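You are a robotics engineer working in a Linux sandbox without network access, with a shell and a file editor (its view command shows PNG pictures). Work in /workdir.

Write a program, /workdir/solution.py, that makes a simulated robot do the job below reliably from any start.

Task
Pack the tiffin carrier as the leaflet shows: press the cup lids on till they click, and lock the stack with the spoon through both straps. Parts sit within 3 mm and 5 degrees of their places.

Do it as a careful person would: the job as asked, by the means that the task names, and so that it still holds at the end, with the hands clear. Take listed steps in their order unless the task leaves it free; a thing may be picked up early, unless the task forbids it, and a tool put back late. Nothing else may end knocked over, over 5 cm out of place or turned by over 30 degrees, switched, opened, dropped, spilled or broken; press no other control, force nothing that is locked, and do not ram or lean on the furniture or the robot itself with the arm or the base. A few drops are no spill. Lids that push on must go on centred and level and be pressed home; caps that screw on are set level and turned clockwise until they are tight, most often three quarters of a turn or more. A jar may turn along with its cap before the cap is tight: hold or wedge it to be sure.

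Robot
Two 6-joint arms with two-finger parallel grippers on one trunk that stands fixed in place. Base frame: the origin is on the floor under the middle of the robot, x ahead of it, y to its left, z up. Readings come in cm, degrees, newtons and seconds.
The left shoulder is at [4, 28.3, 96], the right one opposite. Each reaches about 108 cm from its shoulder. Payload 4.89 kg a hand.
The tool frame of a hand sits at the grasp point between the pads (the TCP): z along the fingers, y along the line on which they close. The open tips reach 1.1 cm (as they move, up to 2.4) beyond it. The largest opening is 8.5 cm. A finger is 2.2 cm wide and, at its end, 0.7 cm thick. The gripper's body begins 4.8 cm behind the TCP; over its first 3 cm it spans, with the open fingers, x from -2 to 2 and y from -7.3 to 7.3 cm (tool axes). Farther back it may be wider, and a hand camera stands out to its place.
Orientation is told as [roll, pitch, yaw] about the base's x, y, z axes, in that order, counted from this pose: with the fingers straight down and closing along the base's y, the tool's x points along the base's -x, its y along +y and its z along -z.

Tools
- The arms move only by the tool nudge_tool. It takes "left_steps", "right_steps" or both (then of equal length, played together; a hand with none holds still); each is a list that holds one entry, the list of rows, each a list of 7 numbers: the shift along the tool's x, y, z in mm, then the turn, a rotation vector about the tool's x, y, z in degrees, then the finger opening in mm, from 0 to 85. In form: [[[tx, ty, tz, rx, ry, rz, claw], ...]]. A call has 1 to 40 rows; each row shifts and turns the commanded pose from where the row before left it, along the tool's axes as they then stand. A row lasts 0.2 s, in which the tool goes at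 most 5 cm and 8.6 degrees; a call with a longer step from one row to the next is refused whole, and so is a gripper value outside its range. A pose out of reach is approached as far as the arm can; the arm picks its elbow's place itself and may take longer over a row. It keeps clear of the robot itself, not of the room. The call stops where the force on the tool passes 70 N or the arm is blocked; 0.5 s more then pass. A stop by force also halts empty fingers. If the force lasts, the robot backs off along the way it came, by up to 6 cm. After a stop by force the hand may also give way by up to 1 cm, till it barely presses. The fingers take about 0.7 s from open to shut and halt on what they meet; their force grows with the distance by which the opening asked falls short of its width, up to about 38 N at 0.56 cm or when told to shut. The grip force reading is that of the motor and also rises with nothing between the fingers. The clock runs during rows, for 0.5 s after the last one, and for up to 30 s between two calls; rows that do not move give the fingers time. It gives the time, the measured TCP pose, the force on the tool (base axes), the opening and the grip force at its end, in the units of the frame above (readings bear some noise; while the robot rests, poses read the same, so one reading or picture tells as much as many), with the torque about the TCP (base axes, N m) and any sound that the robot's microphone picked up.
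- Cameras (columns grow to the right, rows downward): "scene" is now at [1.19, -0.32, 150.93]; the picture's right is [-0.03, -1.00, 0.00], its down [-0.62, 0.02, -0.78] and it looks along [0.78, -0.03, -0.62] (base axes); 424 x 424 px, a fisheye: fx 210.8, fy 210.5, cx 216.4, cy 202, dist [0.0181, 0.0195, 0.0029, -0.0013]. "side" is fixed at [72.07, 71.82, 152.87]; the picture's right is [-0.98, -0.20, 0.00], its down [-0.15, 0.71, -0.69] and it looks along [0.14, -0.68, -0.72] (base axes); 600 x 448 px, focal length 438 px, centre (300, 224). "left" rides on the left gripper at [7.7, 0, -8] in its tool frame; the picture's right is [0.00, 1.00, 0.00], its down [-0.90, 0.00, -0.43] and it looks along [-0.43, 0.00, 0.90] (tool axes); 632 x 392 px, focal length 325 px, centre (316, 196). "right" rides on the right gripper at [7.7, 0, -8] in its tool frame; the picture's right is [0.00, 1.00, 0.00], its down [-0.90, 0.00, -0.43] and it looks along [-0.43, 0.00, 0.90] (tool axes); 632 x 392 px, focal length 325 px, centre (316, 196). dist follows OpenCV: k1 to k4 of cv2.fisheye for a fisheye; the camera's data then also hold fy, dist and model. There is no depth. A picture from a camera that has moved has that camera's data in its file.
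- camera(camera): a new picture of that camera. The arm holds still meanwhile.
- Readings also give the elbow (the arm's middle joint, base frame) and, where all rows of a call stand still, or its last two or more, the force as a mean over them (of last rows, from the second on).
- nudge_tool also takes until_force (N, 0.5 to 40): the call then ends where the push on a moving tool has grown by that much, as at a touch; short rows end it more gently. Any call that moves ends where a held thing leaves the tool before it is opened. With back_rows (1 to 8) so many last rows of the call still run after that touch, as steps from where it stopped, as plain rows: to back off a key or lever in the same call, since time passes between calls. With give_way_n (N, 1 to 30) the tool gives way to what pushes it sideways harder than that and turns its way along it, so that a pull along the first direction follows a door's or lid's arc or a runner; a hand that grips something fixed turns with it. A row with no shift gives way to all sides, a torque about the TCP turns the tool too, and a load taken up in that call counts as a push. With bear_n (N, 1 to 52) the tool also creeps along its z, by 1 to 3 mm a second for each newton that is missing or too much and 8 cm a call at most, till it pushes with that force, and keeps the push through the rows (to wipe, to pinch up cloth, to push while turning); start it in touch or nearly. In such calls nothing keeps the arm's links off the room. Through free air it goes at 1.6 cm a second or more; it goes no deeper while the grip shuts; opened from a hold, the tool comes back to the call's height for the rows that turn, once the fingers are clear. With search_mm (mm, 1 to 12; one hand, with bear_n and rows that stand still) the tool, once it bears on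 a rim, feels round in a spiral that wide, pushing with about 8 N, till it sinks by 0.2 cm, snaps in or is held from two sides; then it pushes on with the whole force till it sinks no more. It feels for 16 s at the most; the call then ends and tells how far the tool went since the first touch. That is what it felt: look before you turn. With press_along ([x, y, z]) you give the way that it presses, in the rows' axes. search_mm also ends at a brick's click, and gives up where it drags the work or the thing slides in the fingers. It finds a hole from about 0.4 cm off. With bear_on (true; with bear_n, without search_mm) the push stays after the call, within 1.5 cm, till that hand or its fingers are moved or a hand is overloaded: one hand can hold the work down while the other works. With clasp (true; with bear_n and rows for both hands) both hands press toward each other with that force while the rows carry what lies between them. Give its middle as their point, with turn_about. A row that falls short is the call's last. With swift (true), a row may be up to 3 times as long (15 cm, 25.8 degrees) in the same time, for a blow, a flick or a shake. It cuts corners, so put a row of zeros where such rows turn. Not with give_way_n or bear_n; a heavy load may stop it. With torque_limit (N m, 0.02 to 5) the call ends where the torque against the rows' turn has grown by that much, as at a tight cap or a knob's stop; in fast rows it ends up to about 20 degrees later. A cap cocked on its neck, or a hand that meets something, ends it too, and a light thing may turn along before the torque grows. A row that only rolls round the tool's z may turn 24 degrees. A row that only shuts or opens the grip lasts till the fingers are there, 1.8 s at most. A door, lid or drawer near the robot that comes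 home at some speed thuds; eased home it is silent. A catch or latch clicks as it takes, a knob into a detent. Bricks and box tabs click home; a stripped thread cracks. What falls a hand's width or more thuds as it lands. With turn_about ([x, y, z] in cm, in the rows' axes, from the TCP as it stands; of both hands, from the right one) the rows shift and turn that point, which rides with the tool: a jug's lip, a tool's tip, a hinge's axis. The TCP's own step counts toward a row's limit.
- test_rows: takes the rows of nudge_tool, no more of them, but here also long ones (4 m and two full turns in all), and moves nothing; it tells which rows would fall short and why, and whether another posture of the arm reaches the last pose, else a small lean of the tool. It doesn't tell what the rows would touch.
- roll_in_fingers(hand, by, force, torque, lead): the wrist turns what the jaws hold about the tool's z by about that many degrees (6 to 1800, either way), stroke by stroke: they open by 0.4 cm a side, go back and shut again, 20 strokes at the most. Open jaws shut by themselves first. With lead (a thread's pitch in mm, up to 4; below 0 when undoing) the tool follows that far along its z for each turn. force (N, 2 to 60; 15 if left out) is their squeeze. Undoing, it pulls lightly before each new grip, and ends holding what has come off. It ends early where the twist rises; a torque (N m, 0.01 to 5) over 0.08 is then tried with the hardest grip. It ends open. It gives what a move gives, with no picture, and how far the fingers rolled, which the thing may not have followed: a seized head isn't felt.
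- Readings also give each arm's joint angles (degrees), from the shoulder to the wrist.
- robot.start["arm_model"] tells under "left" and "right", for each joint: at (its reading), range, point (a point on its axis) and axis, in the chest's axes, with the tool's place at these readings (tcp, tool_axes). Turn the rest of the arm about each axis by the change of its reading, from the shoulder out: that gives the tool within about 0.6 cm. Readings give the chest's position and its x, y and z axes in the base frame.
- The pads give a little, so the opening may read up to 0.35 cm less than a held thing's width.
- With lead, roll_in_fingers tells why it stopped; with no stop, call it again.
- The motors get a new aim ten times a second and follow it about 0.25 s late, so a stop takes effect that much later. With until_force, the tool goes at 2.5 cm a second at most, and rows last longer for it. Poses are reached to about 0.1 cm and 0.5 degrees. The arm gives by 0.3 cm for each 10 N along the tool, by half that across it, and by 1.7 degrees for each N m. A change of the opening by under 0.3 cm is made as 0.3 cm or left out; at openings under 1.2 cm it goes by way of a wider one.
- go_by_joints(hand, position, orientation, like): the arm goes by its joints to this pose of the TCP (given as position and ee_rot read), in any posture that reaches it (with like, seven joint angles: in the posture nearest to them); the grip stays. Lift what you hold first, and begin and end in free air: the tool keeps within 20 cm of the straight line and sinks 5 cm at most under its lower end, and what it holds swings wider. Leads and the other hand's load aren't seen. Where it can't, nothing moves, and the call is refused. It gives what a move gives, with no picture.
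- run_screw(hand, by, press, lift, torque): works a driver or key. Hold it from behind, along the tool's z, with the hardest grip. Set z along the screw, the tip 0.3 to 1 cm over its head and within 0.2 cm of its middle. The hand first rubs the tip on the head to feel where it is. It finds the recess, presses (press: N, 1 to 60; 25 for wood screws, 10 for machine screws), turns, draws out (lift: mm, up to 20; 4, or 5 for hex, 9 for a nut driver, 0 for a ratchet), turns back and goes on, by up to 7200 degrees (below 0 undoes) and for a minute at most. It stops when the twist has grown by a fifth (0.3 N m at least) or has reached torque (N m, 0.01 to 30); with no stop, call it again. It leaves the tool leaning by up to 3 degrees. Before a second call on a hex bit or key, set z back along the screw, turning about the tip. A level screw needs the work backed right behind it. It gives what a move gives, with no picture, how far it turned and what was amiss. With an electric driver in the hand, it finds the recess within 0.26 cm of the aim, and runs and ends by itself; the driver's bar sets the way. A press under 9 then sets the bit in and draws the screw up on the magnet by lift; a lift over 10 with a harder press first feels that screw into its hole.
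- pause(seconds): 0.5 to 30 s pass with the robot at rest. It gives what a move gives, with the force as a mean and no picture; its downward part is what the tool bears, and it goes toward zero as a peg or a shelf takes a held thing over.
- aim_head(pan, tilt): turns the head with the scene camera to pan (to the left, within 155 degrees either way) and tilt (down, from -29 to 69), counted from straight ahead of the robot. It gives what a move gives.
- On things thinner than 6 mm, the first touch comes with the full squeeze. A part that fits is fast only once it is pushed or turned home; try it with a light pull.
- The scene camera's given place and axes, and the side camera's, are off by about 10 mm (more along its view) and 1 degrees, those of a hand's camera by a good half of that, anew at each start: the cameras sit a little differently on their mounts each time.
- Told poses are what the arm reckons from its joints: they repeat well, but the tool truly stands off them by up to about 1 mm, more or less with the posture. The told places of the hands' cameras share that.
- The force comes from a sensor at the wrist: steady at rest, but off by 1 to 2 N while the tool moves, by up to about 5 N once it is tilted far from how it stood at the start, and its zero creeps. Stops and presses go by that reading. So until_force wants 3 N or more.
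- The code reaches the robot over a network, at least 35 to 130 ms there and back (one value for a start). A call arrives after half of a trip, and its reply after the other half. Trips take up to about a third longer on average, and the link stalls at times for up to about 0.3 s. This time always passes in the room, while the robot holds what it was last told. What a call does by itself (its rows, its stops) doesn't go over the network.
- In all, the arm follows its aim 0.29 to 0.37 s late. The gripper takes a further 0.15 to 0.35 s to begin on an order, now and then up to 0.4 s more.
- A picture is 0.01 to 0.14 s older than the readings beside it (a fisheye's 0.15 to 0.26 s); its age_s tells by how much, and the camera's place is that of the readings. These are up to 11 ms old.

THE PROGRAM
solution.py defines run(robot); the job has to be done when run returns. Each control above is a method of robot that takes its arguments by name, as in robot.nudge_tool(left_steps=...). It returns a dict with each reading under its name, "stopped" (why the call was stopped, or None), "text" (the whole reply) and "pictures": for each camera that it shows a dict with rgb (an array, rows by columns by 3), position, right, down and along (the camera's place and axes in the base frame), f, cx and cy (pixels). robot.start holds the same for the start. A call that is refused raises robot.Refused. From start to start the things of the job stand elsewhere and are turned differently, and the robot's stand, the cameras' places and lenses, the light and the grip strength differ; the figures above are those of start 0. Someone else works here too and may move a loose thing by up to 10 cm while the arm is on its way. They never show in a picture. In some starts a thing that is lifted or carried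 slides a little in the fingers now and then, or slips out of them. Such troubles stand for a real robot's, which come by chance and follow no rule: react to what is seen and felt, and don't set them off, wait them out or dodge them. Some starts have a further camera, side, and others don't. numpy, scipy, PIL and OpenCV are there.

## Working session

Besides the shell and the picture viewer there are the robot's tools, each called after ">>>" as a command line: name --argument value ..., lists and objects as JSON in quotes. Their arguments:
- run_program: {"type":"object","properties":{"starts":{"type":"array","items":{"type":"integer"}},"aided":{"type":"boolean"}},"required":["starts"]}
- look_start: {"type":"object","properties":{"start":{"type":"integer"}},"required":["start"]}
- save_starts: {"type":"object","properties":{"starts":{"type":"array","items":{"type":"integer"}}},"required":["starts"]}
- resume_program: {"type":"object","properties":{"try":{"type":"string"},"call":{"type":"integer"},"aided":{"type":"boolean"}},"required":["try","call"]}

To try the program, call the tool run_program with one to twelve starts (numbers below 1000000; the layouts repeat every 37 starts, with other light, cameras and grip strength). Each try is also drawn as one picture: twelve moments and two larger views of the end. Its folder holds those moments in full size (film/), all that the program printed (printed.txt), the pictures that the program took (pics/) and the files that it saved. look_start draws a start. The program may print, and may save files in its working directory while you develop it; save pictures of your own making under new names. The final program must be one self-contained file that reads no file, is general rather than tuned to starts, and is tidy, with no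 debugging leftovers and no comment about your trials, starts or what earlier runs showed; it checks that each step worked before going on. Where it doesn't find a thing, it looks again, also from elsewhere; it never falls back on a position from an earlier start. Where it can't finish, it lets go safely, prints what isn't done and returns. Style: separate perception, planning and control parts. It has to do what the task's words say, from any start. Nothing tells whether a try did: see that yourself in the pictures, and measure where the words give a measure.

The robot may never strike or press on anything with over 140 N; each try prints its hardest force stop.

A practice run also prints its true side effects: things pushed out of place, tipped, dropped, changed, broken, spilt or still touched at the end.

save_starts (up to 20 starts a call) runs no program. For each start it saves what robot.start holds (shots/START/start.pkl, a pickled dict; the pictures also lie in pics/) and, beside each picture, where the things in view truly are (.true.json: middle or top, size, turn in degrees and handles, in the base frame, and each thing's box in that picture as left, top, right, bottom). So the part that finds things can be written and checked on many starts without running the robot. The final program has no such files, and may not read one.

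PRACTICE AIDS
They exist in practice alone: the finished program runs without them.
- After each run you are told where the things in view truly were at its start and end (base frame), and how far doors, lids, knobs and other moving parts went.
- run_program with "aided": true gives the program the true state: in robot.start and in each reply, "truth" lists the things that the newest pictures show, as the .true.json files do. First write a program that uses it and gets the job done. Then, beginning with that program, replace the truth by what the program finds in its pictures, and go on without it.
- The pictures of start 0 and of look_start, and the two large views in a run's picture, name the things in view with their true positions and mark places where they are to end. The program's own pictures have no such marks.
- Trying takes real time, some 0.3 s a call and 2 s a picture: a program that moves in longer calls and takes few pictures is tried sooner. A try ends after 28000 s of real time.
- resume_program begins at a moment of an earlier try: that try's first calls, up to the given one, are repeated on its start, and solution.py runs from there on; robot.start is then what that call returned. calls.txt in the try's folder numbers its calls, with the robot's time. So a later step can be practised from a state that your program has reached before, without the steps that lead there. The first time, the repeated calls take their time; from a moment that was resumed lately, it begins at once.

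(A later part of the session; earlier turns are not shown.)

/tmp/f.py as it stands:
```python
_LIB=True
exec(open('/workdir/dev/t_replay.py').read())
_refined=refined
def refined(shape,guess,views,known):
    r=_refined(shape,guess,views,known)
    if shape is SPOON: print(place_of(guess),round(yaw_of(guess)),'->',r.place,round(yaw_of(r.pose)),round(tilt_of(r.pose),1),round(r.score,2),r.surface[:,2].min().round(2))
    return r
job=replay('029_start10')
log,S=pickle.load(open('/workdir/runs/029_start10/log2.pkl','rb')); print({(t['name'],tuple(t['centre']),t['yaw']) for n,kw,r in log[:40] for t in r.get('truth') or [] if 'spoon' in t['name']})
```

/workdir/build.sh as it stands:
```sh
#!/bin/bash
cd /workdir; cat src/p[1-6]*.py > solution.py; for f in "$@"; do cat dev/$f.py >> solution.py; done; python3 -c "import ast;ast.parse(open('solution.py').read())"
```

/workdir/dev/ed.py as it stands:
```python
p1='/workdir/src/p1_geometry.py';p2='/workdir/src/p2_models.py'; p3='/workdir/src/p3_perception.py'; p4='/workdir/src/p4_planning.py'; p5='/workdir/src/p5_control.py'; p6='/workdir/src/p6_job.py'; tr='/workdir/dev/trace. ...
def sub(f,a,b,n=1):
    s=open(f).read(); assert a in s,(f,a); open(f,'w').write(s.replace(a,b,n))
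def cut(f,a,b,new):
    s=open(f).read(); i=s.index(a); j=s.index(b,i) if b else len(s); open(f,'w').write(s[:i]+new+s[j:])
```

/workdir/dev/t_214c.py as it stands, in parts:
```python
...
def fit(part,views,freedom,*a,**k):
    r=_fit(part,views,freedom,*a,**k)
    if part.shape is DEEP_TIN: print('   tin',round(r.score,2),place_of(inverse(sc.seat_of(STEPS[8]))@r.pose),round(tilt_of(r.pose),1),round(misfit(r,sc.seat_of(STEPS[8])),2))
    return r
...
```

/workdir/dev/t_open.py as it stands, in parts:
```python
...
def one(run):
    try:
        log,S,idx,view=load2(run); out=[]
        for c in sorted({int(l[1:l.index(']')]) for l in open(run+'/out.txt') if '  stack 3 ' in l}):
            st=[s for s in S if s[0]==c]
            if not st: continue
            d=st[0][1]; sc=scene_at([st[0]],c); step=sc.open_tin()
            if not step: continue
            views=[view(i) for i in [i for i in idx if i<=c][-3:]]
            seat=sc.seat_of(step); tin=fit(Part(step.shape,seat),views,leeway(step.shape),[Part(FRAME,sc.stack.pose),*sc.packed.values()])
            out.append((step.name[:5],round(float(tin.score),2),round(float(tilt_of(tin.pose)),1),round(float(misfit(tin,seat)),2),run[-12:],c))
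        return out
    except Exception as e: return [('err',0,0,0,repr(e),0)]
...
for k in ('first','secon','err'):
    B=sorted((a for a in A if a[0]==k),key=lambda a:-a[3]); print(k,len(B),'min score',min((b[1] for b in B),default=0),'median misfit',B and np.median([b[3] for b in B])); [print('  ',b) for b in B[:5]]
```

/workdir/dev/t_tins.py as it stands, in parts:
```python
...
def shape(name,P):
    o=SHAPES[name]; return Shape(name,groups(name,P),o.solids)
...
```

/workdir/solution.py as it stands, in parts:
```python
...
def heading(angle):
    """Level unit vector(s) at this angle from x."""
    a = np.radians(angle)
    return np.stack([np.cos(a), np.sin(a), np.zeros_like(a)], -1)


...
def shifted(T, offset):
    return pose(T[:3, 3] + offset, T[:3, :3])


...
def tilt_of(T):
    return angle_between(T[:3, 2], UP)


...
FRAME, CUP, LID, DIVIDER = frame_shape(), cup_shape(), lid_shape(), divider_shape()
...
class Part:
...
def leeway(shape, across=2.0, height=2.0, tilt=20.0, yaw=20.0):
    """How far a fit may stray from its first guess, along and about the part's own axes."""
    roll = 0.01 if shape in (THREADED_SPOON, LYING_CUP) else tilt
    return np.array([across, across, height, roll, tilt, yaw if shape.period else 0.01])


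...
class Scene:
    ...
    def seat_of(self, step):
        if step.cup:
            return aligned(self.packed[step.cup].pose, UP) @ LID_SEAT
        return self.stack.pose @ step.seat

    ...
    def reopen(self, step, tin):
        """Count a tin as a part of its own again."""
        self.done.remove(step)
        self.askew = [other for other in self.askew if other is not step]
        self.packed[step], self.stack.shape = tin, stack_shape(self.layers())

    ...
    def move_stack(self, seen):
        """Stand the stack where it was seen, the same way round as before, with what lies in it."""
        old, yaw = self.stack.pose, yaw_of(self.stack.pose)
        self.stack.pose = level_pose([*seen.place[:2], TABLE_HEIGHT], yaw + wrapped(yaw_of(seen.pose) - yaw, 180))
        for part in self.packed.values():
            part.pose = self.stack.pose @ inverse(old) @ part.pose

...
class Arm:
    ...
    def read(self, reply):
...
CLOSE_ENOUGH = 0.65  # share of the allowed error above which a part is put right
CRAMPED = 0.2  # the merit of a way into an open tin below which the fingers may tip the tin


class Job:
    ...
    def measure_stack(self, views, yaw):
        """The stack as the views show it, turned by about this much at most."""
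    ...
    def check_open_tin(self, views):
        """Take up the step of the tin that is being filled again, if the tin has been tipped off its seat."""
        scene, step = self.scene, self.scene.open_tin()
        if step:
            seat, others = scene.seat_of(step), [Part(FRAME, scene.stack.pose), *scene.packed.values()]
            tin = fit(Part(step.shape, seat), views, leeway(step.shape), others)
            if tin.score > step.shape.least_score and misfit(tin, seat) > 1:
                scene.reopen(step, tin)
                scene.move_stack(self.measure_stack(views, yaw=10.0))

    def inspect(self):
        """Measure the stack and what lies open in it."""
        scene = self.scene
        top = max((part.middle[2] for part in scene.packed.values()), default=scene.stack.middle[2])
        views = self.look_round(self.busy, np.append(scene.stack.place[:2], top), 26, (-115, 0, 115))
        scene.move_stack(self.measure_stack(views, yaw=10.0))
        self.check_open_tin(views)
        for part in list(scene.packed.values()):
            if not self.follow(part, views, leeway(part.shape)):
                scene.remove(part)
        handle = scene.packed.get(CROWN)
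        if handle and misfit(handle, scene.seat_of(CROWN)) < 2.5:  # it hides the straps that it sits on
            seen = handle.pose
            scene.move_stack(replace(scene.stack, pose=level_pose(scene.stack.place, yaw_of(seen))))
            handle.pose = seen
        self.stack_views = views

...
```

View /workdir/runs/083_start214/film.png

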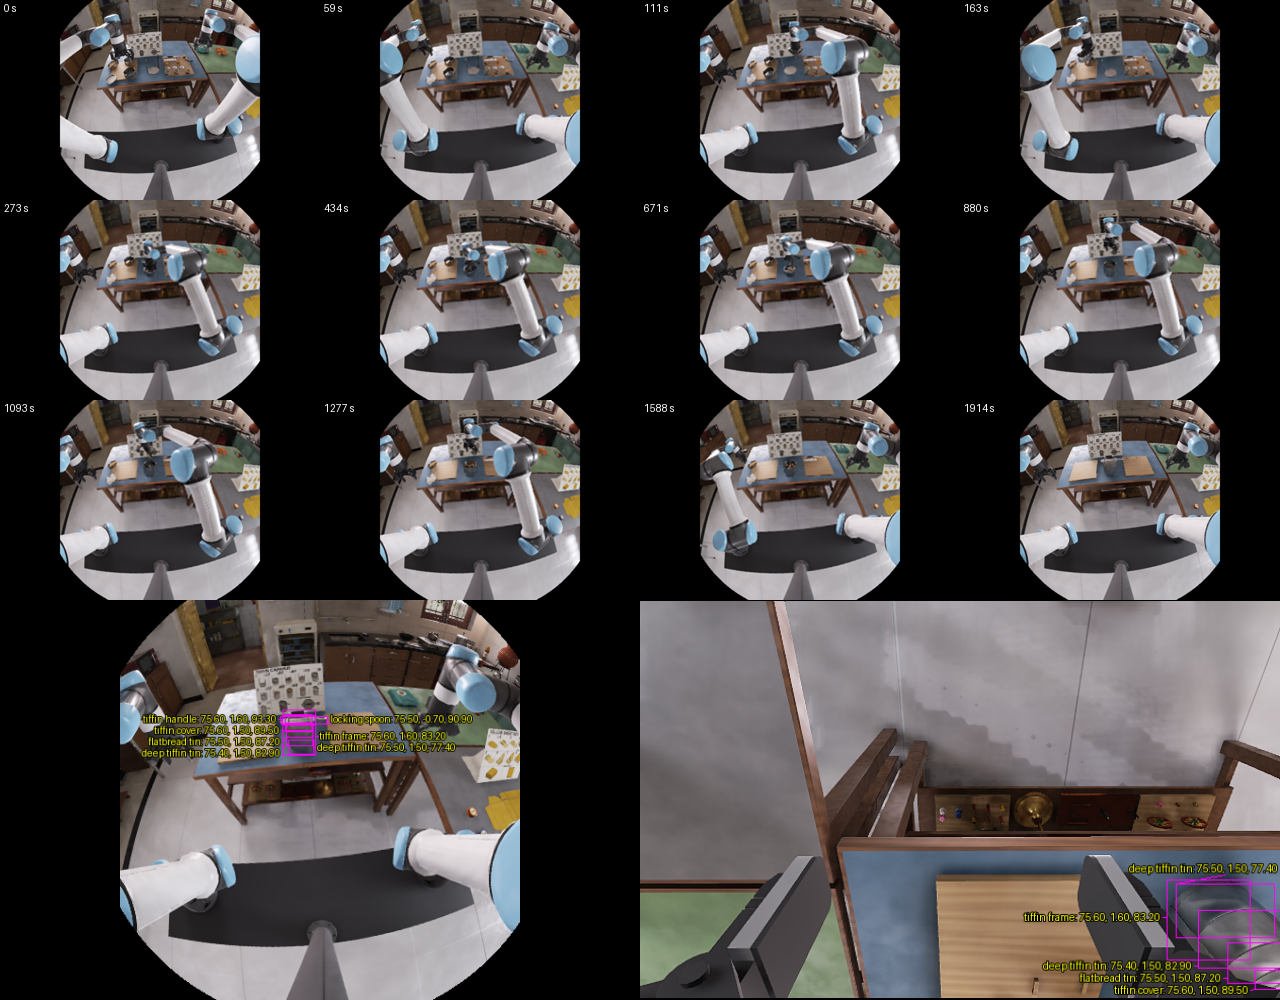

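```bash
cd /workdir; python3 - <<'E'
exec(open('/workdir/dev/ed.py').read())
cut(p6,"            seat, others = scene.seat_of(step), [Part(FRAME","    def inspect(self):",'''            others = [Part(FRAME, scene.stack.pose), *scene.packed.values()]
            tin = fit(Part(step.shape, scene.seat_of(step)), views, leeway(step.shape), others)
            if tin.score > step.shape.least_score and tilt_of(tin.pose) > TIPPED:
                scene.reopen(step, tin)

''')
sub(p6,'''        scene.move_stack(self.measure_stack(views, yaw=10.0))
        self.check_open_tin(views)
''','''        self.check_open_tin(views)
        scene.move_stack(self.measure_stack(views, yaw=10.0))
''')
sub(p6,'''may tip the tin
''','''may tip the tin
TIPPED = 2.2  # degrees; a tin with one side of its foot on the rim below leans by more than this
''')
s=open('/workdir/dev/t_open.py').read()
s=s.replace("seat=sc.seat_of(step);","seat=shifted(sc.seat_of(step),.35*heading(c*47.));").replace("key=lambda a:-a[3]","key=lambda a:-a[2]").replace("Pool(6)","Pool(2)")
open('/workdir/dev/t_open.py','w').write(s)
E
./build.sh; OMP_NUM_THREADS=1 timeout 300 python3 dev/t_open.py; timeout 250 python3 dev/t_214c.py; awk 'length>115' solution.py | wc -l; python3 -m pyflakes solution.py 2>&1 | head; sed -n '/def check_open_tin/,/self.stack_views = views/p' solution.py
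```

```text
first 144 min score 0.59 median misfit 1.15
   ('first', 0.59, 1.4, 1.16, '080_start189', 136)
   ('first', 0.66, 1.2, 0.63, '080_start177', 234)
   ('first', 0.6, 1.1, 0.89, '080_start189', 203)
   ('first', 0.66, 1.0, 1.06, '077_start161', 133)
   ('first', 0.69, 1.0, 1.03, '077_start161', 196)
secon 73 min score 0.6 median misfit 1.18
   ('secon', 0.62, 1.2, 1.43, '080_start177', 447)
   ('secon', 0.63, 0.9, 1.25, '077_start161', 523)
   ('secon', 0.68, 0.9, 1.17, '077_start168', 528)
   ('secon', 0.65, 0.9, 1.4, '080_start177', 560)
   ('secon', 0.61, 0.9, 1.08, '080_start181', 566)
err 0 min score 0 median misfit []
[]
   tin 0.61 [-0.18 -0.05  0.13] 0.8 0.61
485_right 487_right 489_right [75.51  1.55 74.  ] -89.47131572316222 {'divider': np.float64(0.15)}
   tin 0.64 [0.08 0.03 0.14] 1.0 0.48
564_right 566_right 568_right [75.5   1.56 74.  ] -89.60864336412969 {'divider': np.float64(0.24), 'dumpling 1': np.float64(0.23)}
   tin 0.66 [0.07 0.04 0.16] 0.9 0.52
601_right 603_right 605_right [75.5   1.56 74.  ] -89.51878899408527 {'divider': np.float64(0.3), 'dumpling 1': np.float64(0.23), 'dumpling 2': np.float64(0.23)}
   tin 0.6 [ 0.2  -0.63  0.39] 4.1 2.2
   tin 0.65 [ 0.21 -0.69  0.44] 5.0 2.42
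638_right 640_right 643_right [75.48  1.54 74.  ] -89.68513112822473 {'divider': np.float64(1.37), 'dumpling 1': np.float64(1.82), 'dumpling 2': np.float64(1.8), 'dumpling 3': np.float64(0.92), 'second deep tin': np.float64(2.42)}
-6.858672368535252 ('left', np.float64(1.2777843661155268), np.float64(12.000000000527137), array([-4.84, -3.74, 12.87])) 5.733840465545654
0
python3.13: No module named pyflakes
    def check_open_tin(self, views):
        """Take up the step of the tin that is being filled again, if the tin has been tipped off its seat."""
        scene, step = self.scene, self.scene.open_tin()
        if step:
            others = [Part(FRAME, scene.stack.pose), *scene.packed.values()]
            tin = fit(Part(step.shape, scene.seat_of(step)), views, leeway(step.shape), others)
            if tin.score > step.shape.least_score and tilt_of(tin.pose) > TIPPED:
                scene.reopen(step, tin)

    def inspect(self):
        """Measure the stack and what lies open in it."""
        scene = self.scene
        top = max((part.middle[2] for part in scene.packed.values()), default=scene.stack.middle[2])
        views = self.look_round(self.busy, np.append(scene.stack.place[:2], top), 26, (-115, 0, 115))
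        self.check_open_tin(views)
        scene.move_stack(self.measure_stack(views, yaw=10.0))
        for part in list(scene.packed.values()):
            if not self.follow(part, views, leeway(part.shape)):
                scene.remove(part)
        handle = scene.packed.get(CROWN)
        if handle and misfit(handle, scene.seat_of(CROWN)) < 2.5:  # it hides the straps that it sits on
            seen = handle.pose
            scene.move_stack(replace(scene.stack, pose=level_pose(scene.stack.place, yaw_of(seen))))
            handle.pose = seen
        self.stack_views = views
```

```bash
cd /workdir; ./build.sh; rm -rf src_084; cp -r src src_084; grep -c -i -E "truth|pickle|_RESUME" solution.py; wc -l solution.py
```

```text
0
2378 solution.py
```

>>> run_program --starts '[251,218,219,220,221,222,223,224,225,226,227,228]'

```text
start 251: the program ran to its end; ended at 1598 s after 740 calls; force stops 0; side effects: none; picture: runs/084_start251/film.png
truly, at the start (base frame, cm): tiffin frame middle [78.6, -1.2, 83.2], turned -67.0 degrees; deep tiffin tin middle [73.8, 22.6, 78.6], turned 173.0 degrees; tiffin cover middle [70.5, 43.2, 76.6], turned 150.0 degrees; flatbread tin middle [95.0, 47.4, 77.2], turned 64.0 degrees; relish cup middle [70.4, -15.0, 77.1], turned -39.0 degrees; tiffin divider middle [87.2, -42.7, 77.4], turned 70.0 degrees; fried dumpling middle [85.9, -16.0, 77.4], turned 90.0 degrees; relish cup middle [71.0, -24.3, 77.1], turned 90.0 degrees; deep tiffin tin middle [94.3, 25.3, 78.6], turned 96.0 degrees; fried dumpling middle [96.7, -39.4, 77.4], turned -175.0 degrees; tiffin handle middle [92.5, -21.5, 79.1], turned -90.0 degrees; relish cup middle [70.1, -36.2, 77.1], turned 123.0 degrees; fried dumpling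 middle [85.9, -29.6, 77.4], turned 170.0 degrees; locking spoon middle [98.3, -24.9, 76.7], turned -90.0 degrees; relish cup lid middle [78.7, -16.5, 76.7], turned 90.0 degrees; relish cup lid middle [78.7, -24.3, 76.7], turned 90.0 degrees
truly, at the end (base frame, cm): tiffin frame middle [75.6, 1.6, 83.2], turned -91.0 degrees; deep tiffin tin middle [75.6, 1.6, 77.4], turned 101.0 degrees; tiffin cover middle [75.6, 1.5, 89.5], turned 147.0 degrees; flatbread tin middle [75.6, 1.6, 87.2], turned 23.0 degrees; relish cup middle [78.6, 1.5, 76.4], turned -86.0 degrees; tiffin divider middle [74.9, 0.4, 82.2], turned 150.0 degrees; fried dumpling middle [77.1, -1.3, 82.2], turned 18.0 degrees; relish cup middle [74.1, 4.3, 76.4], turned 26.0 degrees; deep tiffin tin middle [75.5, 1.6, 82.9], turned 84.0 degrees; fried dumpling middle [72.3, 1.7, 82.2], turned -96.0 degrees; tiffin handle middle [75.5, 1.5, 93.3], turned -92.0 degrees; relish cup middle [74.0, -1.0, 76.4], turned -162.0 degrees; fried dumpling middle [77.2, 4.4, 82.2], turned -131.0 degrees; locking spoon middle [75.5, -0.7, 90.9], turned -92.0 degrees; relish cup lid middle [78.6, 1.5, 78.6], turned 78.0 degrees; relish cup lid middle [74.0, -1.0, 78.6], turned 13.0 degrees
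Setback: the cup isn't where it was.
Setback: the dumpling had to be put where it can be gripped.
The carrier is packed and locked.

start 218: the program ran to its end; ended at 1760 s after 785 calls; force stops 0; side effects: none; picture: runs/084_start218/film.png
truly, at the start (base frame, cm): tiffin frame middle [81.9, 3.5, 83.2], turned 103.0 degrees; deep tiffin tin middle [76.1, 24.4, 78.6], turned 86.0 degrees; tiffin cover middle [71.0, 41.0, 76.6], turned 132.0 degrees; flatbread tin middle [90.6, 40.2, 77.4], turned -34.0 degrees; relish cup middle [71.0, -16.5, 77.1], turned 90.0 degrees; tiffin divider middle [89.7, -36.3, 77.4], turned 0.0 degrees; fried dumpling middle [80.5, -49.4, 75.9], turned -115.0 degrees; relish cup middle [86.4, -22.7, 77.1], turned 15.0 degrees; deep tiffin tin middle [91.2, 21.5, 78.6], turned 88.0 degrees; fried dumpling middle [70.7, -40.4, 77.4], turned -158.0 degrees; tiffin handle middle [92.5, -21.5, 79.1], turned -90.0 degrees; relish cup middle [71.0, -32.1, 77.1], turned 90.0 degrees; fried dumpling middle [85.9, -29.6, 77.4], turned 170.0 degrees; locking spoon middle [98.3, -24.9, 76.7], turned -90.0 degrees; relish cup lid middle [78.7, -16.5, 76.7], turned 90.0 degrees; relish cup lid middle [78.7, -24.3, 76.7], turned 90.0 degrees
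truly, at the end (base frame, cm): tiffin frame middle [75.2, 0.4, 83.2], turned 91.0 degrees; deep tiffin tin middle [75.2, 0.3, 77.4], turned 19.0 degrees; tiffin cover middle [75.1, 0.4, 89.5], turned 45.0 degrees; flatbread tin middle [75.1, 0.3, 87.2], turned -62.0 degrees; relish cup middle [78.2, 0.4, 76.4], turned 82.0 degrees; tiffin divider middle [74.5, 1.5, 82.2], turned 31.0 degrees; fried dumpling middle [76.8, 3.3, 82.2], turned -173.0 degrees; relish cup middle [73.6, 2.9, 76.4], turned 76.0 degrees; deep tiffin tin middle [75.1, 0.3, 82.9], turned 91.0 degrees; fried dumpling middle [76.8, -2.5, 82.2], turned 153.0 degrees; tiffin handle middle [75.1, 0.4, 93.3], turned -90.0 degrees; relish cup middle [73.6, -2.3, 76.4], turned 162.0 degrees; fried dumpling middle [71.9, 0.3, 82.2], turned 169.0 degrees; locking spoon middle [75.2, -1.9, 90.9], turned -90.0 degrees; relish cup lid middle [73.6, 2.9, 78.6], turned 10.0 degrees; relish cup lid middle [78.2, 0.4, 78.6], turned 92.0 degrees
Setback: the dumpling had fallen over.
Setback: the dumpling had fallen over.
The carrier is packed and locked.

start 219: the program ran to its end; ended at 1602 s after 707 calls; force stops 0; side effects: none; picture: runs/084_start219/film.png
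truly, at the start (base frame, cm): tiffin frame middle [78.6, -5.1, 83.2], turned -1.0 degrees; deep tiffin tin middle [66.0, 11.6, 78.6], turned -104.0 degrees; tiffin cover middle [66.5, 38.1, 76.6], turned -105.0 degrees; flatbread tin middle [89.7, 38.3, 77.4], turned 3.0 degrees; relish cup middle [65.1, -20.3, 77.1], turned 92.0 degrees; tiffin divider middle [84.3, -44.4, 77.4], turned -6.0 degrees; fried dumpling middle [73.4, -35.6, 77.4], turned -111.0 degrees; relish cup middle [65.4, -28.1, 77.1], turned 92.0 degrees; deep tiffin tin middle [85.2, 20.0, 78.6], turned -133.0 degrees; fried dumpling middle [80.2, -26.0, 77.4], turned 132.0 degrees; tiffin handle middle [86.8, -24.4, 79.1], turned -88.0 degrees; relish cup middle [65.7, -35.9, 77.1], turned 92.0 degrees; fried dumpling middle [80.5, -32.8, 77.4], turned 172.0 degrees; locking spoon middle [92.7, -27.7, 76.7], turned -88.0 degrees; relish cup lid middle [72.8, -20.0, 76.7], turned 92.0 degrees; relish cup lid middle [73.1, -27.8, 76.7], turned 92.0 degrees
truly, at the end (base frame, cm): tiffin frame middle [70.3, -5.9, 83.2], turned -90.0 degrees; deep tiffin tin middle [70.2, -5.9, 77.4], turned -163.0 degrees; tiffin cover middle [70.2, -5.9, 89.5], turned -144.0 degrees; flatbread tin middle [70.2, -5.9, 87.2], turned -43.0 degrees; relish cup middle [73.4, -5.9, 76.4], turned 64.0 degrees; tiffin divider middle [69.6, -4.8, 82.2], turned 30.0 degrees; fried dumpling middle [71.8, -8.8, 82.2], turned -162.0 degrees; relish cup middle [68.7, -3.2, 76.4], turned 7.0 degrees; deep tiffin tin middle [70.2, -5.9, 82.9], turned 177.0 degrees; fried dumpling middle [71.8, -3.1, 82.2], turned -137.0 degrees; tiffin handle middle [70.3, -6.0, 93.3], turned -90.0 degrees; relish cup middle [68.7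, -8.7, 76.4], turned 159.0 degrees; fried dumpling middle [67.0, -5.8, 82.2], turned 171.0 degrees; locking spoon middle [70.3, -8.1, 90.9], turned -90.0 degrees; relish cup lid middle [68.7, -3.2, 78.6], turned 19.0 degrees; relish cup lid middle [68.7, -8.7, 78.6], turned 169.0 degrees
Setback: the flatbread tin slipped out of the fingers.
The carrier is packed and locked.

start 220: the program ran to its end; ended at 1632 s after 764 calls; force stops 0; side effects: none; picture: runs/084_start220/film.png
truly, at the start (base frame, cm): tiffin frame middle [86.7, -12.8, 83.2], turned 163.0 degrees; deep tiffin tin middle [65.3, 5.9, 78.6], turned 33.0 degrees; tiffin cover middle [67.7, 32.9, 76.4], turned -174.0 degrees; flatbread tin middle [87.3, 33.5, 77.3], turned 171.0 degrees; relish cup middle [64.6, -29.4, 77.1], turned 90.0 degrees; tiffin divider middle [83.4, -49.1, 77.4], turned 0.0 degrees; fried dumpling middle [79.5, -33.6, 77.4], turned -54.0 degrees; relish cup middle [64.6, -37.2, 77.1], turned 90.0 degrees; deep tiffin tin middle [82.8, 11.8, 78.6], turned 4.0 degrees; fried dumpling middle [64.7, -53.0, 77.4], turned -156.0 degrees; tiffin handle middle [86.1, -34.3, 79.1], turned -90.0 degrees; relish cup middle [64.7, -45.0, 77.1], turned 90.0 degrees; fried dumpling middle [72.7, -53.9, 77.4], turned -51.0 degrees; locking spoon middle [91.9, -37.7, 76.7], turned -90.0 degrees; relish cup lid middle [72.3, -29.4, 76.7], turned 90.0 degrees; relish cup lid middle [72.3, -37.2, 76.7], turned 90.0 degrees
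truly, at the end (base frame, cm): tiffin frame middle [69.4, -12.3, 83.2], turned 93.0 degrees; deep tiffin tin middle [69.5, -12.4, 77.4], turned -15.0 degrees; tiffin cover middle [69.5, -12.4, 89.5], turned 108.0 degrees; flatbread tin middle [69.6, -12.4, 87.2], turned 98.0 degrees; relish cup middle [72.6, -12.2, 76.4], turned 70.0 degrees; tiffin divider middle [68.9, -11.1, 82.2], turned 34.0 degrees; fried dumpling middle [66.2, -12.5, 82.2], turned -50.0 degrees; relish cup middle [67.7, -9.8, 76.4], turned 64.0 degrees; deep tiffin tin middle [69.6, -12.4, 82.9], turned -48.0 degrees; fried dumpling middle [71.3, -15.1, 82.2], turned 168.0 degrees; tiffin handle middle [69.4, -12.4, 93.3], turned 93.0 degrees; relish cup middle [68.2, -15.2, 76.4], turned 170.0 degrees; fried dumpling middle [71.0, -9.5, 82.2], turned 31.0 degrees; locking spoon middle [69.6, -14.7, 90.9], turned -86.0 degrees; relish cup lid middle [72.6, -12.2, 78.6], turned 131.0 degrees; relish cup lid middle [67.7, -9.8, 78.6], turned 35.0 degrees
Setback: the frame isn't where it was.
The carrier is packed and locked.

start 221: the program ran to its end; ended at 1536 s after 683 calls; force stops 0; side effects: none; picture: runs/084_start221/film.png
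truly, at the start (base frame, cm): tiffin frame middle [92.3, -15.6, 83.2], turned -15.0 degrees; deep tiffin tin middle [69.6, 0.5, 78.4], turned -104.0 degrees; tiffin cover middle [69.9, 26.4, 76.6], turned 63.0 degrees; flatbread tin middle [97.0, 25.0, 77.4], turned -6.0 degrees; relish cup middle [71.0, -31.5, 77.1], turned 90.0 degrees; tiffin divider middle [90.2, -59.2, 77.2], turned 21.0 degrees; fried dumpling middle [83.6, -17.6, 75.8], turned 0.0 degrees; relish cup middle [71.0, -39.3, 77.1], turned 90.0 degrees; deep tiffin tin middle [94.7, 0.0, 78.3], turned -180.0 degrees; fried dumpling middle [77.6, -38.3, 77.4], turned 101.0 degrees; tiffin handle middle [92.5, -36.5, 79.1], turned -90.0 degrees; relish cup middle [85.8, -33.1, 77.1], turned -2.0 degrees; fried dumpling middle [85.9, -44.6, 77.4], turned 170.0 degrees; locking spoon middle [98.3, -39.9, 76.7], turned -90.0 degrees; relish cup lid middle [78.4, -46.0, 76.7], turned 2.0 degrees; relish cup lid middle [69.9, -57.0, 76.7], turned -83.0 degrees
truly, at the end (base frame, cm): tiffin frame middle [75.5, -12.2, 83.2], turned -90.0 degrees; deep tiffin tin middle [75.5, -12.2, 77.4], turned -179.0 degrees; tiffin cover middle [75.4, -12.2, 89.5], turned 54.0 degrees; flatbread tin middle [75.4, -12.2, 87.2], turned -33.0 degrees; relish cup middle [78.6, -12.1, 76.4], turned 106.0 degrees; tiffin divider middle [74.8, -11.0, 82.2], turned 30.0 degrees; fried dumpling middle [77.1, -9.3, 82.2], turned -91.0 degrees; relish cup middle [73.9, -9.5, 76.4], turned 41.0 degrees; deep tiffin tin middle [75.4, -12.2, 82.9], turned -174.0 degrees; fried dumpling middle [77.1, -15.1, 82.2], turned 51.0 degrees; tiffin handle middle [75.5, -12.2, 93.3], turned 90.0 degrees; relish cup middle [73.8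, -14.9, 76.4], turned 115.0 degrees; fried dumpling middle [72.2, -12.2, 82.2], turned 180.0 degrees; locking spoon middle [75.5, -14.4, 90.9], turned -90.0 degrees; relish cup lid middle [73.9, -9.5, 78.6], turned -57.0 degrees; relish cup lid middle [78.6, -12.1, 78.6], turned -98.0 degrees
The carrier is packed and locked.

start 222: the program ran to its end; ended at 1629 s after 718 calls; force stops 0; side effects: none; picture: runs/084_start222/film.png
truly, at the start (base frame, cm): tiffin frame middle [86.4, -4.1, 83.2], turned 8.0 degrees; deep tiffin tin middle [80.3, 12.1, 78.6], turned -97.0 degrees; tiffin cover middle [81.1, 34.8, 76.6], turned -106.0 degrees; flatbread tin middle [98.2, 36.1, 77.4], turned -106.0 degrees; relish cup middle [76.0, -21.5, 77.1], turned 90.0 degrees; tiffin divider middle [94.4, -46.1, 77.4], turned 101.0 degrees; fried dumpling middle [90.9, -21.0, 77.4], turned 90.0 degrees; relish cup middle [76.0, -29.3, 77.1], turned 90.0 degrees; deep tiffin tin middle [97.1, 16.8, 78.6], turned 88.0 degrees; fried dumpling middle [87.6, -28.4, 77.4], turned -155.0 degrees; tiffin handle middle [97.5, -26.5, 79.1], turned -90.0 degrees; relish cup middle [76.0, -37.1, 77.1], turned 90.0 degrees; fried dumpling middle [90.9, -34.6, 77.4], turned 170.0 degrees; locking spoon middle [103.3, -29.9, 76.7], turned -90.0 degrees; relish cup lid middle [83.7, -21.5, 76.7], turned 90.0 degrees; relish cup lid middle [80.6, -46.3, 76.7], turned -54.0 degrees
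truly, at the end (base frame, cm): tiffin frame middle [80.6, -5.1, 83.2], turned 91.0 degrees; deep tiffin tin middle [80.7, -5.2, 77.4], turned -176.0 degrees; tiffin cover middle [80.5, -5.2, 89.5], turned -87.0 degrees; flatbread tin middle [80.5, -5.2, 87.2], turned -134.0 degrees; relish cup middle [83.8, -5.1, 76.4], turned 80.0 degrees; tiffin divider middle [79.9, -6.3, 82.2], turned 151.0 degrees; fried dumpling middle [82.2, -2.3, 82.2], turned 140.0 degrees; relish cup middle [79.1, -2.6, 76.4], turned 11.0 degrees; deep tiffin tin middle [80.6, -5.2, 82.9], turned 109.0 degrees; fried dumpling middle [82.2, -7.9, 82.2], turned 145.0 degrees; tiffin handle middle [80.6, -5.0, 93.3], turned -89.0 degrees; relish cup middle [79.2, -7.8, 76.4], turned 169.0 degrees; fried dumpling middle [77.4, -5.3, 82.2], turned 171.0 degrees; locking spoon middle [80.6, -7.4, 90.9], turned -89.0 degrees; relish cup lid middle [79.1, -2.6, 78.6], turned 51.0 degrees; relish cup lid middle [83.8, -5.1, 78.6], turned -83.0 degrees
The carrier is packed and locked.

start 223: the program ran to its end; ended at 1557 s after 675 calls; force stops 0; side effects: none; picture: runs/084_start223/film.png
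truly, at the start (base frame, cm): tiffin frame middle [65.8, -54.6, 83.2], turned 169.0 degrees; deep tiffin tin middle [66.8, -28.7, 78.6], turned 26.0 degrees; tiffin cover middle [83.6, -18.0, 76.6], turned 40.0 degrees; flatbread tin middle [97.4, -27.7, 77.4], turned -8.0 degrees; relish cup middle [31.3, -80.8, 77.1], turned -134.0 degrees; tiffin divider middle [36.8, -87.8, 77.4], turned -126.0 degrees; fried dumpling middle [50.6, -63.4, 77.4], turned 45.0 degrees; relish cup middle [34.1, -58.9, 77.1], turned 45.0 degrees; deep tiffin tin middle [81.8, -40.0, 78.6], turned 40.0 degrees; fried dumpling middle [45.8, -68.3, 77.4], turned 85.0 degrees; tiffin handle middle [51.4, -72.0, 79.1], turned -135.0 degrees; relish cup middle [25.7, -75.4, 77.1], turned -65.0 degrees; fried dumpling middle [28.9, -65.1, 77.4], turned -151.0 degrees; locking spoon middle [53.1, -78.5, 76.7], turned -135.0 degrees; relish cup lid middle [45.1, -58.7, 76.7], turned 45.0 degrees; relish cup lid middle [39.6, -64.3, 76.7], turned 45.0 degrees
truly, at the end (base frame, cm): tiffin frame middle [55.3, -43.8, 83.2], turned -136.0 degrees; deep tiffin tin middle [55.3, -43.8, 77.4], turned 55.0 degrees; tiffin cover middle [55.2, -43.7, 89.5], turned 30.0 degrees; flatbread tin middle [55.2, -43.8, 87.2], turned 50.0 degrees; relish cup middle [57.4, -46.1, 76.4], turned -109.0 degrees; tiffin divider middle [55.6, -42.5, 82.2], turned -15.0 degrees; fried dumpling middle [58.5, -42.9, 82.2], turned 129.0 degrees; relish cup middle [56.2, -40.7, 76.4], turned -5.0 degrees; deep tiffin tin middle [55.3, -43.8, 82.9], turned 60.0 degrees; fried dumpling middle [52.9, -41.5, 82.2], turned 90.0 degrees; tiffin handle middle [55.2, -43.8, 93.3], turned 44.0 degrees; relish cup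 middle [52.2, -44.5, 76.4], turned 26.0 degrees; fried dumpling middle [54.4, -47.0, 82.2], turned -2.0 degrees; locking spoon middle [53.6, -45.3, 90.9], turned -136.0 degrees; relish cup lid middle [57.4, -46.1, 78.6], turned -174.0 degrees; relish cup lid middle [56.2, -40.7, 78.6], turned -14.0 degrees
The carrier is packed and locked.

start 224: the program ran to its end; ended at 1542 s after 713 calls; force stops 0; side effects: none; picture: runs/084_start224/film.png
truly, at the start (base frame, cm): tiffin frame middle [83.4, 4.6, 83.2], turned -35.0 degrees; deep tiffin tin middle [74.0, 25.7, 78.6], turned 56.0 degrees; tiffin cover middle [76.0, 44.1, 76.6], turned 105.0 degrees; flatbread tin middle [97.0, 45.5, 77.4], turned -163.0 degrees; relish cup middle [69.8, -32.1, 77.1], turned -130.0 degrees; tiffin divider middle [87.5, -46.4, 76.5], turned -138.0 degrees; fried dumpling middle [77.0, -41.2, 77.4], turned -85.0 degrees; relish cup middle [71.0, -24.3, 77.1], turned 90.0 degrees; deep tiffin tin middle [92.0, 27.5, 78.6], turned 101.0 degrees; fried dumpling middle [85.9, -22.8, 77.4], turned 130.0 degrees; tiffin handle middle [92.5, -21.5, 79.1], turned -90.0 degrees; relish cup middle [69.8, -41.9, 77.1], turned -97.0 degrees; fried dumpling middle [84.8, -15.8, 77.4], turned 3.0 degrees; locking spoon middle [98.3, -25.0, 76.7], turned -90.0 degrees; relish cup lid middle [78.7, -16.5, 76.7], turned 90.0 degrees; relish cup lid middle [78.7, -24.3, 76.7], turned 90.0 degrees
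truly, at the end (base frame, cm): tiffin frame middle [74.9, 1.7, 83.2], turned -89.0 degrees; deep tiffin tin middle [75.0, 1.6, 77.4], turned -13.0 degrees; tiffin cover middle [75.0, 1.7, 89.5], turned 54.0 degrees; flatbread tin middle [74.9, 1.7, 87.2], turned 77.0 degrees; relish cup middle [78.0, 1.7, 76.4], turned -144.0 degrees; tiffin divider middle [76.3, 1.6, 82.2], turned -90.0 degrees; fried dumpling middle [76.6, -1.1, 82.2], turned -135.0 degrees; relish cup middle [73.3, 4.3, 76.4], turned 24.0 degrees; deep tiffin tin middle [75.0, 1.6, 82.9], turned 93.0 degrees; fried dumpling middle [71.7, 1.6, 82.2], turned 131.0 degrees; tiffin handle middle [75.0, 1.7, 93.3], turned -89.0 degrees; relish cup middle [73.3, -1.0, 76.4], turned -12.0 degrees; fried dumpling middle [76.6, 4.5, 82.2], turned 75.0 degrees; locking spoon middle [75.0, -0.6, 90.9], turned -89.0 degrees; relish cup lid middle [73.3, 4.3, 78.6], turned 4.0 degrees; relish cup lid middle [78.0, 1.7, 78.6], turned 125.0 degrees
Setback: the cover slipped out of the fingers.
The carrier is packed and locked.

start 225: the program ran to its end; ended at 1651 s after 727 calls; force stops 0; side effects: none; picture: runs/084_start225/film.png
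truly, at the start (base frame, cm): tiffin frame middle [77.9, -7.9, 83.2], turned -35.0 degrees; deep tiffin tin middle [65.4, 11.5, 78.6], turned -168.0 degrees; tiffin cover middle [66.2, 28.5, 76.6], turned 175.0 degrees; flatbread tin middle [83.8, 40.8, 77.3], turned 44.0 degrees; relish cup middle [65.3, -38.7, 77.1], turned 18.0 degrees; tiffin divider middle [80.4, -47.4, 77.4], turned -7.0 degrees; fried dumpling middle [80.7, -21.6, 77.4], turned 90.0 degrees; relish cup middle [65.9, -29.9, 77.1], turned 90.0 degrees; deep tiffin tin middle [82.9, 15.7, 78.6], turned -130.0 degrees; fried dumpling middle [80.8, -28.4, 77.4], turned 130.0 degrees; tiffin handle middle [87.4, -27.1, 79.1], turned -90.0 degrees; relish cup middle [64.8, -47.7, 77.1], turned -10.0 degrees; fried dumpling middle [93.0, -47.5, 77.4], turned -60.0 degrees; locking spoon middle [93.2, -30.6, 76.7], turned -90.0 degrees; relish cup lid middle [73.5, -22.1, 76.7], turned 90.0 degrees; relish cup lid middle [73.6, -29.9, 76.7], turned 90.0 degrees
truly, at the end (base frame, cm): tiffin frame middle [70.9, -5.4, 83.2], turned -89.0 degrees; deep tiffin tin middle [70.9, -5.5, 77.4], turned 134.0 degrees; tiffin cover middle [70.9, -5.4, 89.5], turned -142.0 degrees; flatbread tin middle [70.8, -5.5, 87.2], turned -3.0 degrees; relish cup middle [73.9, -5.4, 76.4], turned 29.0 degrees; tiffin divider middle [70.1, -4.3, 82.2], turned 32.0 degrees; fried dumpling middle [72.4, -2.7, 82.2], turned 141.0 degrees; relish cup middle [69.3, -2.8, 76.4], turned 32.0 degrees; deep tiffin tin middle [70.8, -5.5, 82.9], turned -177.0 degrees; fried dumpling middle [72.6, -8.3, 82.2], turned 43.0 degrees; tiffin handle middle [70.9, -5.5, 93.3], turned -89.0 degrees; relish cup middle [69.4, -8.2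, 76.4], turned 69.0 degrees; fried dumpling middle [67.5, -5.6, 82.2], turned 52.0 degrees; locking spoon middle [70.9, -7.7, 90.9], turned -89.0 degrees; relish cup lid middle [69.3, -2.8, 78.6], turned 20.0 degrees; relish cup lid middle [73.9, -5.4, 78.6], turned 90.0 degrees
Setback: the fingers didn't close on the divider.
The carrier is packed and locked.

start 226: the program ran to its end; ended at 1561 s after 683 calls; force stops 0; side effects: none; picture: runs/084_start226/film.png
truly, at the start (base frame, cm): tiffin frame middle [88.1, -3.3, 83.2], turned -159.0 degrees; deep tiffin tin middle [64.6, 11.1, 78.6], turned 64.0 degrees; tiffin cover middle [67.0, 39.9, 76.4], turned -11.0 degrees; flatbread tin middle [89.7, 35.5, 77.4], turned -143.0 degrees; relish cup middle [66.0, -21.5, 77.1], turned 90.0 degrees; tiffin divider middle [73.1, -47.9, 77.4], turned -140.0 degrees; fried dumpling middle [88.8, -47.6, 77.4], turned -110.0 degrees; relish cup middle [66.0, -29.3, 77.1], turned 90.0 degrees; deep tiffin tin middle [86.8, 15.4, 78.6], turned 88.0 degrees; fried dumpling middle [80.9, -27.8, 77.4], turned 130.0 degrees; tiffin handle middle [87.5, -26.5, 79.1], turned -90.0 degrees; relish cup middle [66.0, -37.1, 77.1], turned 90.0 degrees; fried dumpling middle [87.2, -40.6, 77.4], turned 117.0 degrees; locking spoon middle [93.3, -29.9, 76.7], turned -90.0 degrees; relish cup lid middle [80.9, -17.1, 76.0], turned -9.0 degrees; relish cup lid middle [73.7, -29.3, 76.7], turned 90.0 degrees
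truly, at the end (base frame, cm): tiffin frame middle [70.4, -5.9, 83.2], turned -91.0 degrees; deep tiffin tin middle [70.4, -5.9, 77.4], turned 5.0 degrees; tiffin cover middle [70.4, -6.0, 89.5], turned -71.0 degrees; flatbread tin middle [70.4, -6.0, 87.2], turned -173.0 degrees; relish cup middle [73.6, -5.9, 76.4], turned 63.0 degrees; tiffin divider middle [71.7, -6.0, 82.2], turned -91.0 degrees; fried dumpling middle [67.1, -6.0, 82.2], turned -61.0 degrees; relish cup middle [68.9, -3.3, 76.4], turned 8.0 degrees; deep tiffin tin middle [70.4, -6.0, 82.9], turned 67.0 degrees; fried dumpling middle [72.0, -8.9, 82.2], turned 70.0 degrees; tiffin handle middle [70.3, -6.0, 93.3], turned -91.0 degrees; relish cup middle [68.9, -8.5, 76.4], turned 158.0 degrees; fried dumpling middle [72.1, -3.1, 82.2], turned -173.0 degrees; locking spoon middle [70.4, -8.3, 90.9], turned -90.0 degrees; relish cup lid middle [68.9, -8.5, 78.6], turned 147.0 degrees; relish cup lid middle [73.6, -5.9, 78.6], turned 83.0 degrees
The carrier is packed and locked.

start 227: the program ran to its end; ended at 1599 s after 692 calls; force stops 0; side effects: none; picture: runs/084_start227/film.png
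truly, at the start (base frame, cm): tiffin frame middle [86.7, -4.2, 83.2], turned -108.0 degrees; deep tiffin tin middle [66.0, 19.6, 78.6], turned -114.0 degrees; tiffin cover middle [69.2, 40.1, 76.6], turned 123.0 degrees; flatbread tin middle [89.0, 41.9, 77.4], turned -161.0 degrees; relish cup middle [65.0, -22.2, 77.1], turned -62.0 degrees; tiffin divider middle [88.2, -47.3, 77.4], turned -174.0 degrees; fried dumpling middle [74.2, -21.0, 77.4], turned -81.0 degrees; relish cup middle [65.9, -29.0, 77.1], turned 90.0 degrees; deep tiffin tin middle [83.0, 17.5, 78.6], turned -179.0 degrees; fried dumpling middle [80.3, -21.8, 77.4], turned -69.0 degrees; tiffin handle middle [87.4, -26.0, 79.1], turned -90.0 degrees; relish cup middle [69.0, -36.7, 77.1], turned -80.0 degrees; fried dumpling middle [75.8, -39.7, 77.4], turned 66.0 degrees; locking spoon middle [93.2, -29.5, 76.7], turned -90.0 degrees; relish cup lid middle [64.9, -43.2, 76.7], turned -89.0 degrees; relish cup lid middle [73.0, -29.8, 76.7], turned 180.0 degrees
truly, at the end (base frame, cm): tiffin frame middle [69.9, -1.9, 83.2], turned -90.0 degrees; deep tiffin tin middle [69.8, -1.8, 77.4], turned 176.0 degrees; tiffin cover middle [69.7, -1.9, 89.5], turned 84.0 degrees; flatbread tin middle [69.8, -1.9, 87.2], turned 159.0 degrees; relish cup middle [73.0, -1.9, 76.4], turned -26.0 degrees; tiffin divider middle [71.1, -1.9, 82.2], turned -89.0 degrees; fried dumpling middle [71.4, -4.7, 82.2], turned -151.0 degrees; relish cup middle [68.1, 0.9, 76.4], turned 31.0 degrees; deep tiffin tin middle [69.8, -1.9, 82.9], turned 131.0 degrees; fried dumpling middle [66.4, -1.9, 82.2], turned -78.0 degrees; tiffin handle middle [69.8, -1.9, 93.3], turned -90.0 degrees; relish cup middle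 [68.3, -4.6, 76.4], turned -14.0 degrees; fried dumpling middle [71.4, 0.9, 82.2], turned 135.0 degrees; locking spoon middle [69.8, -4.2, 90.9], turned -89.0 degrees; relish cup lid middle [73.0, -1.9, 78.6], turned 57.0 degrees; relish cup lid middle [68.1, 1.0, 78.6], turned 110.0 degrees
The carrier is packed and locked.

start 228: the program ran to its end; ended at 1566 s after 696 calls; force stops 0; side effects: none; picture: runs/084_start228/film.png
truly, at the start (base frame, cm): tiffin frame middle [75.9, -6.5, 83.2], turned -54.0 degrees; deep tiffin tin middle [69.4, 13.9, 78.6], turned 151.0 degrees; tiffin cover middle [65.5, 41.8, 76.6], turned -159.0 degrees; flatbread tin middle [83.3, 42.0, 77.4], turned -164.0 degrees; relish cup middle [64.9, -21.5, 77.1], turned 91.0 degrees; tiffin divider middle [83.9, -41.1, 77.4], turned 1.0 degrees; fried dumpling middle [79.8, -20.8, 77.4], turned 91.0 degrees; relish cup middle [65.0, -29.3, 77.1], turned 91.0 degrees; deep tiffin tin middle [85.6, 11.8, 78.3], turned -179.0 degrees; fried dumpling middle [79.9, -27.6, 77.4], turned 131.0 degrees; tiffin handle middle [86.5, -26.2, 79.1], turned -89.0 degrees; relish cup middle [70.8, -38.1, 77.1], turned 33.0 degrees; fried dumpling middle [80.0, -34.4, 77.4], turned 171.0 degrees; locking spoon middle [92.3, -29.6, 76.7], turned -89.0 degrees; relish cup lid middle [72.6, -21.4, 76.7], turned 91.0 degrees; relish cup lid middle [72.7, -29.2, 76.7], turned 91.0 degrees
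truly, at the end (base frame, cm): tiffin frame middle [69.0, -3.4, 83.2], turned -89.0 degrees; deep tiffin tin middle [69.1, -3.3, 77.4], turned 110.0 degrees; tiffin cover middle [69.1, -3.4, 89.5], turned 151.0 degrees; flatbread tin middle [69.0, -3.3, 87.2], turned 156.0 degrees; relish cup middle [72.1, -3.3, 76.4], turned 64.0 degrees; tiffin divider middle [68.3, -2.3, 82.2], turned 31.0 degrees; fried dumpling middle [65.6, -3.5, 82.2], turned 81.0 degrees; relish cup middle [67.4, -0.8, 76.4], turned 34.0 degrees; deep tiffin tin middle [69.0, -3.4, 82.9], turned 90.0 degrees; fried dumpling middle [70.6, -0.6, 82.2], turned 163.0 degrees; tiffin handle middle [69.1, -3.4, 93.3], turned -89.0 degrees; relish cup middle [67.4, -6.1, 76.4], turned 101.0 degrees; fried dumpling middle [70.6, -6.2, 82.2], turned 81.0 degrees; locking spoon middle [69.2, -5.7, 90.9], turned -89.0 degrees; relish cup lid middle [67.4, -6.1, 78.6], turned 138.0 degrees; relish cup lid middle [67.4, -0.8, 78.6], turned 25.0 degrees
The carrier is packed and locked.
```

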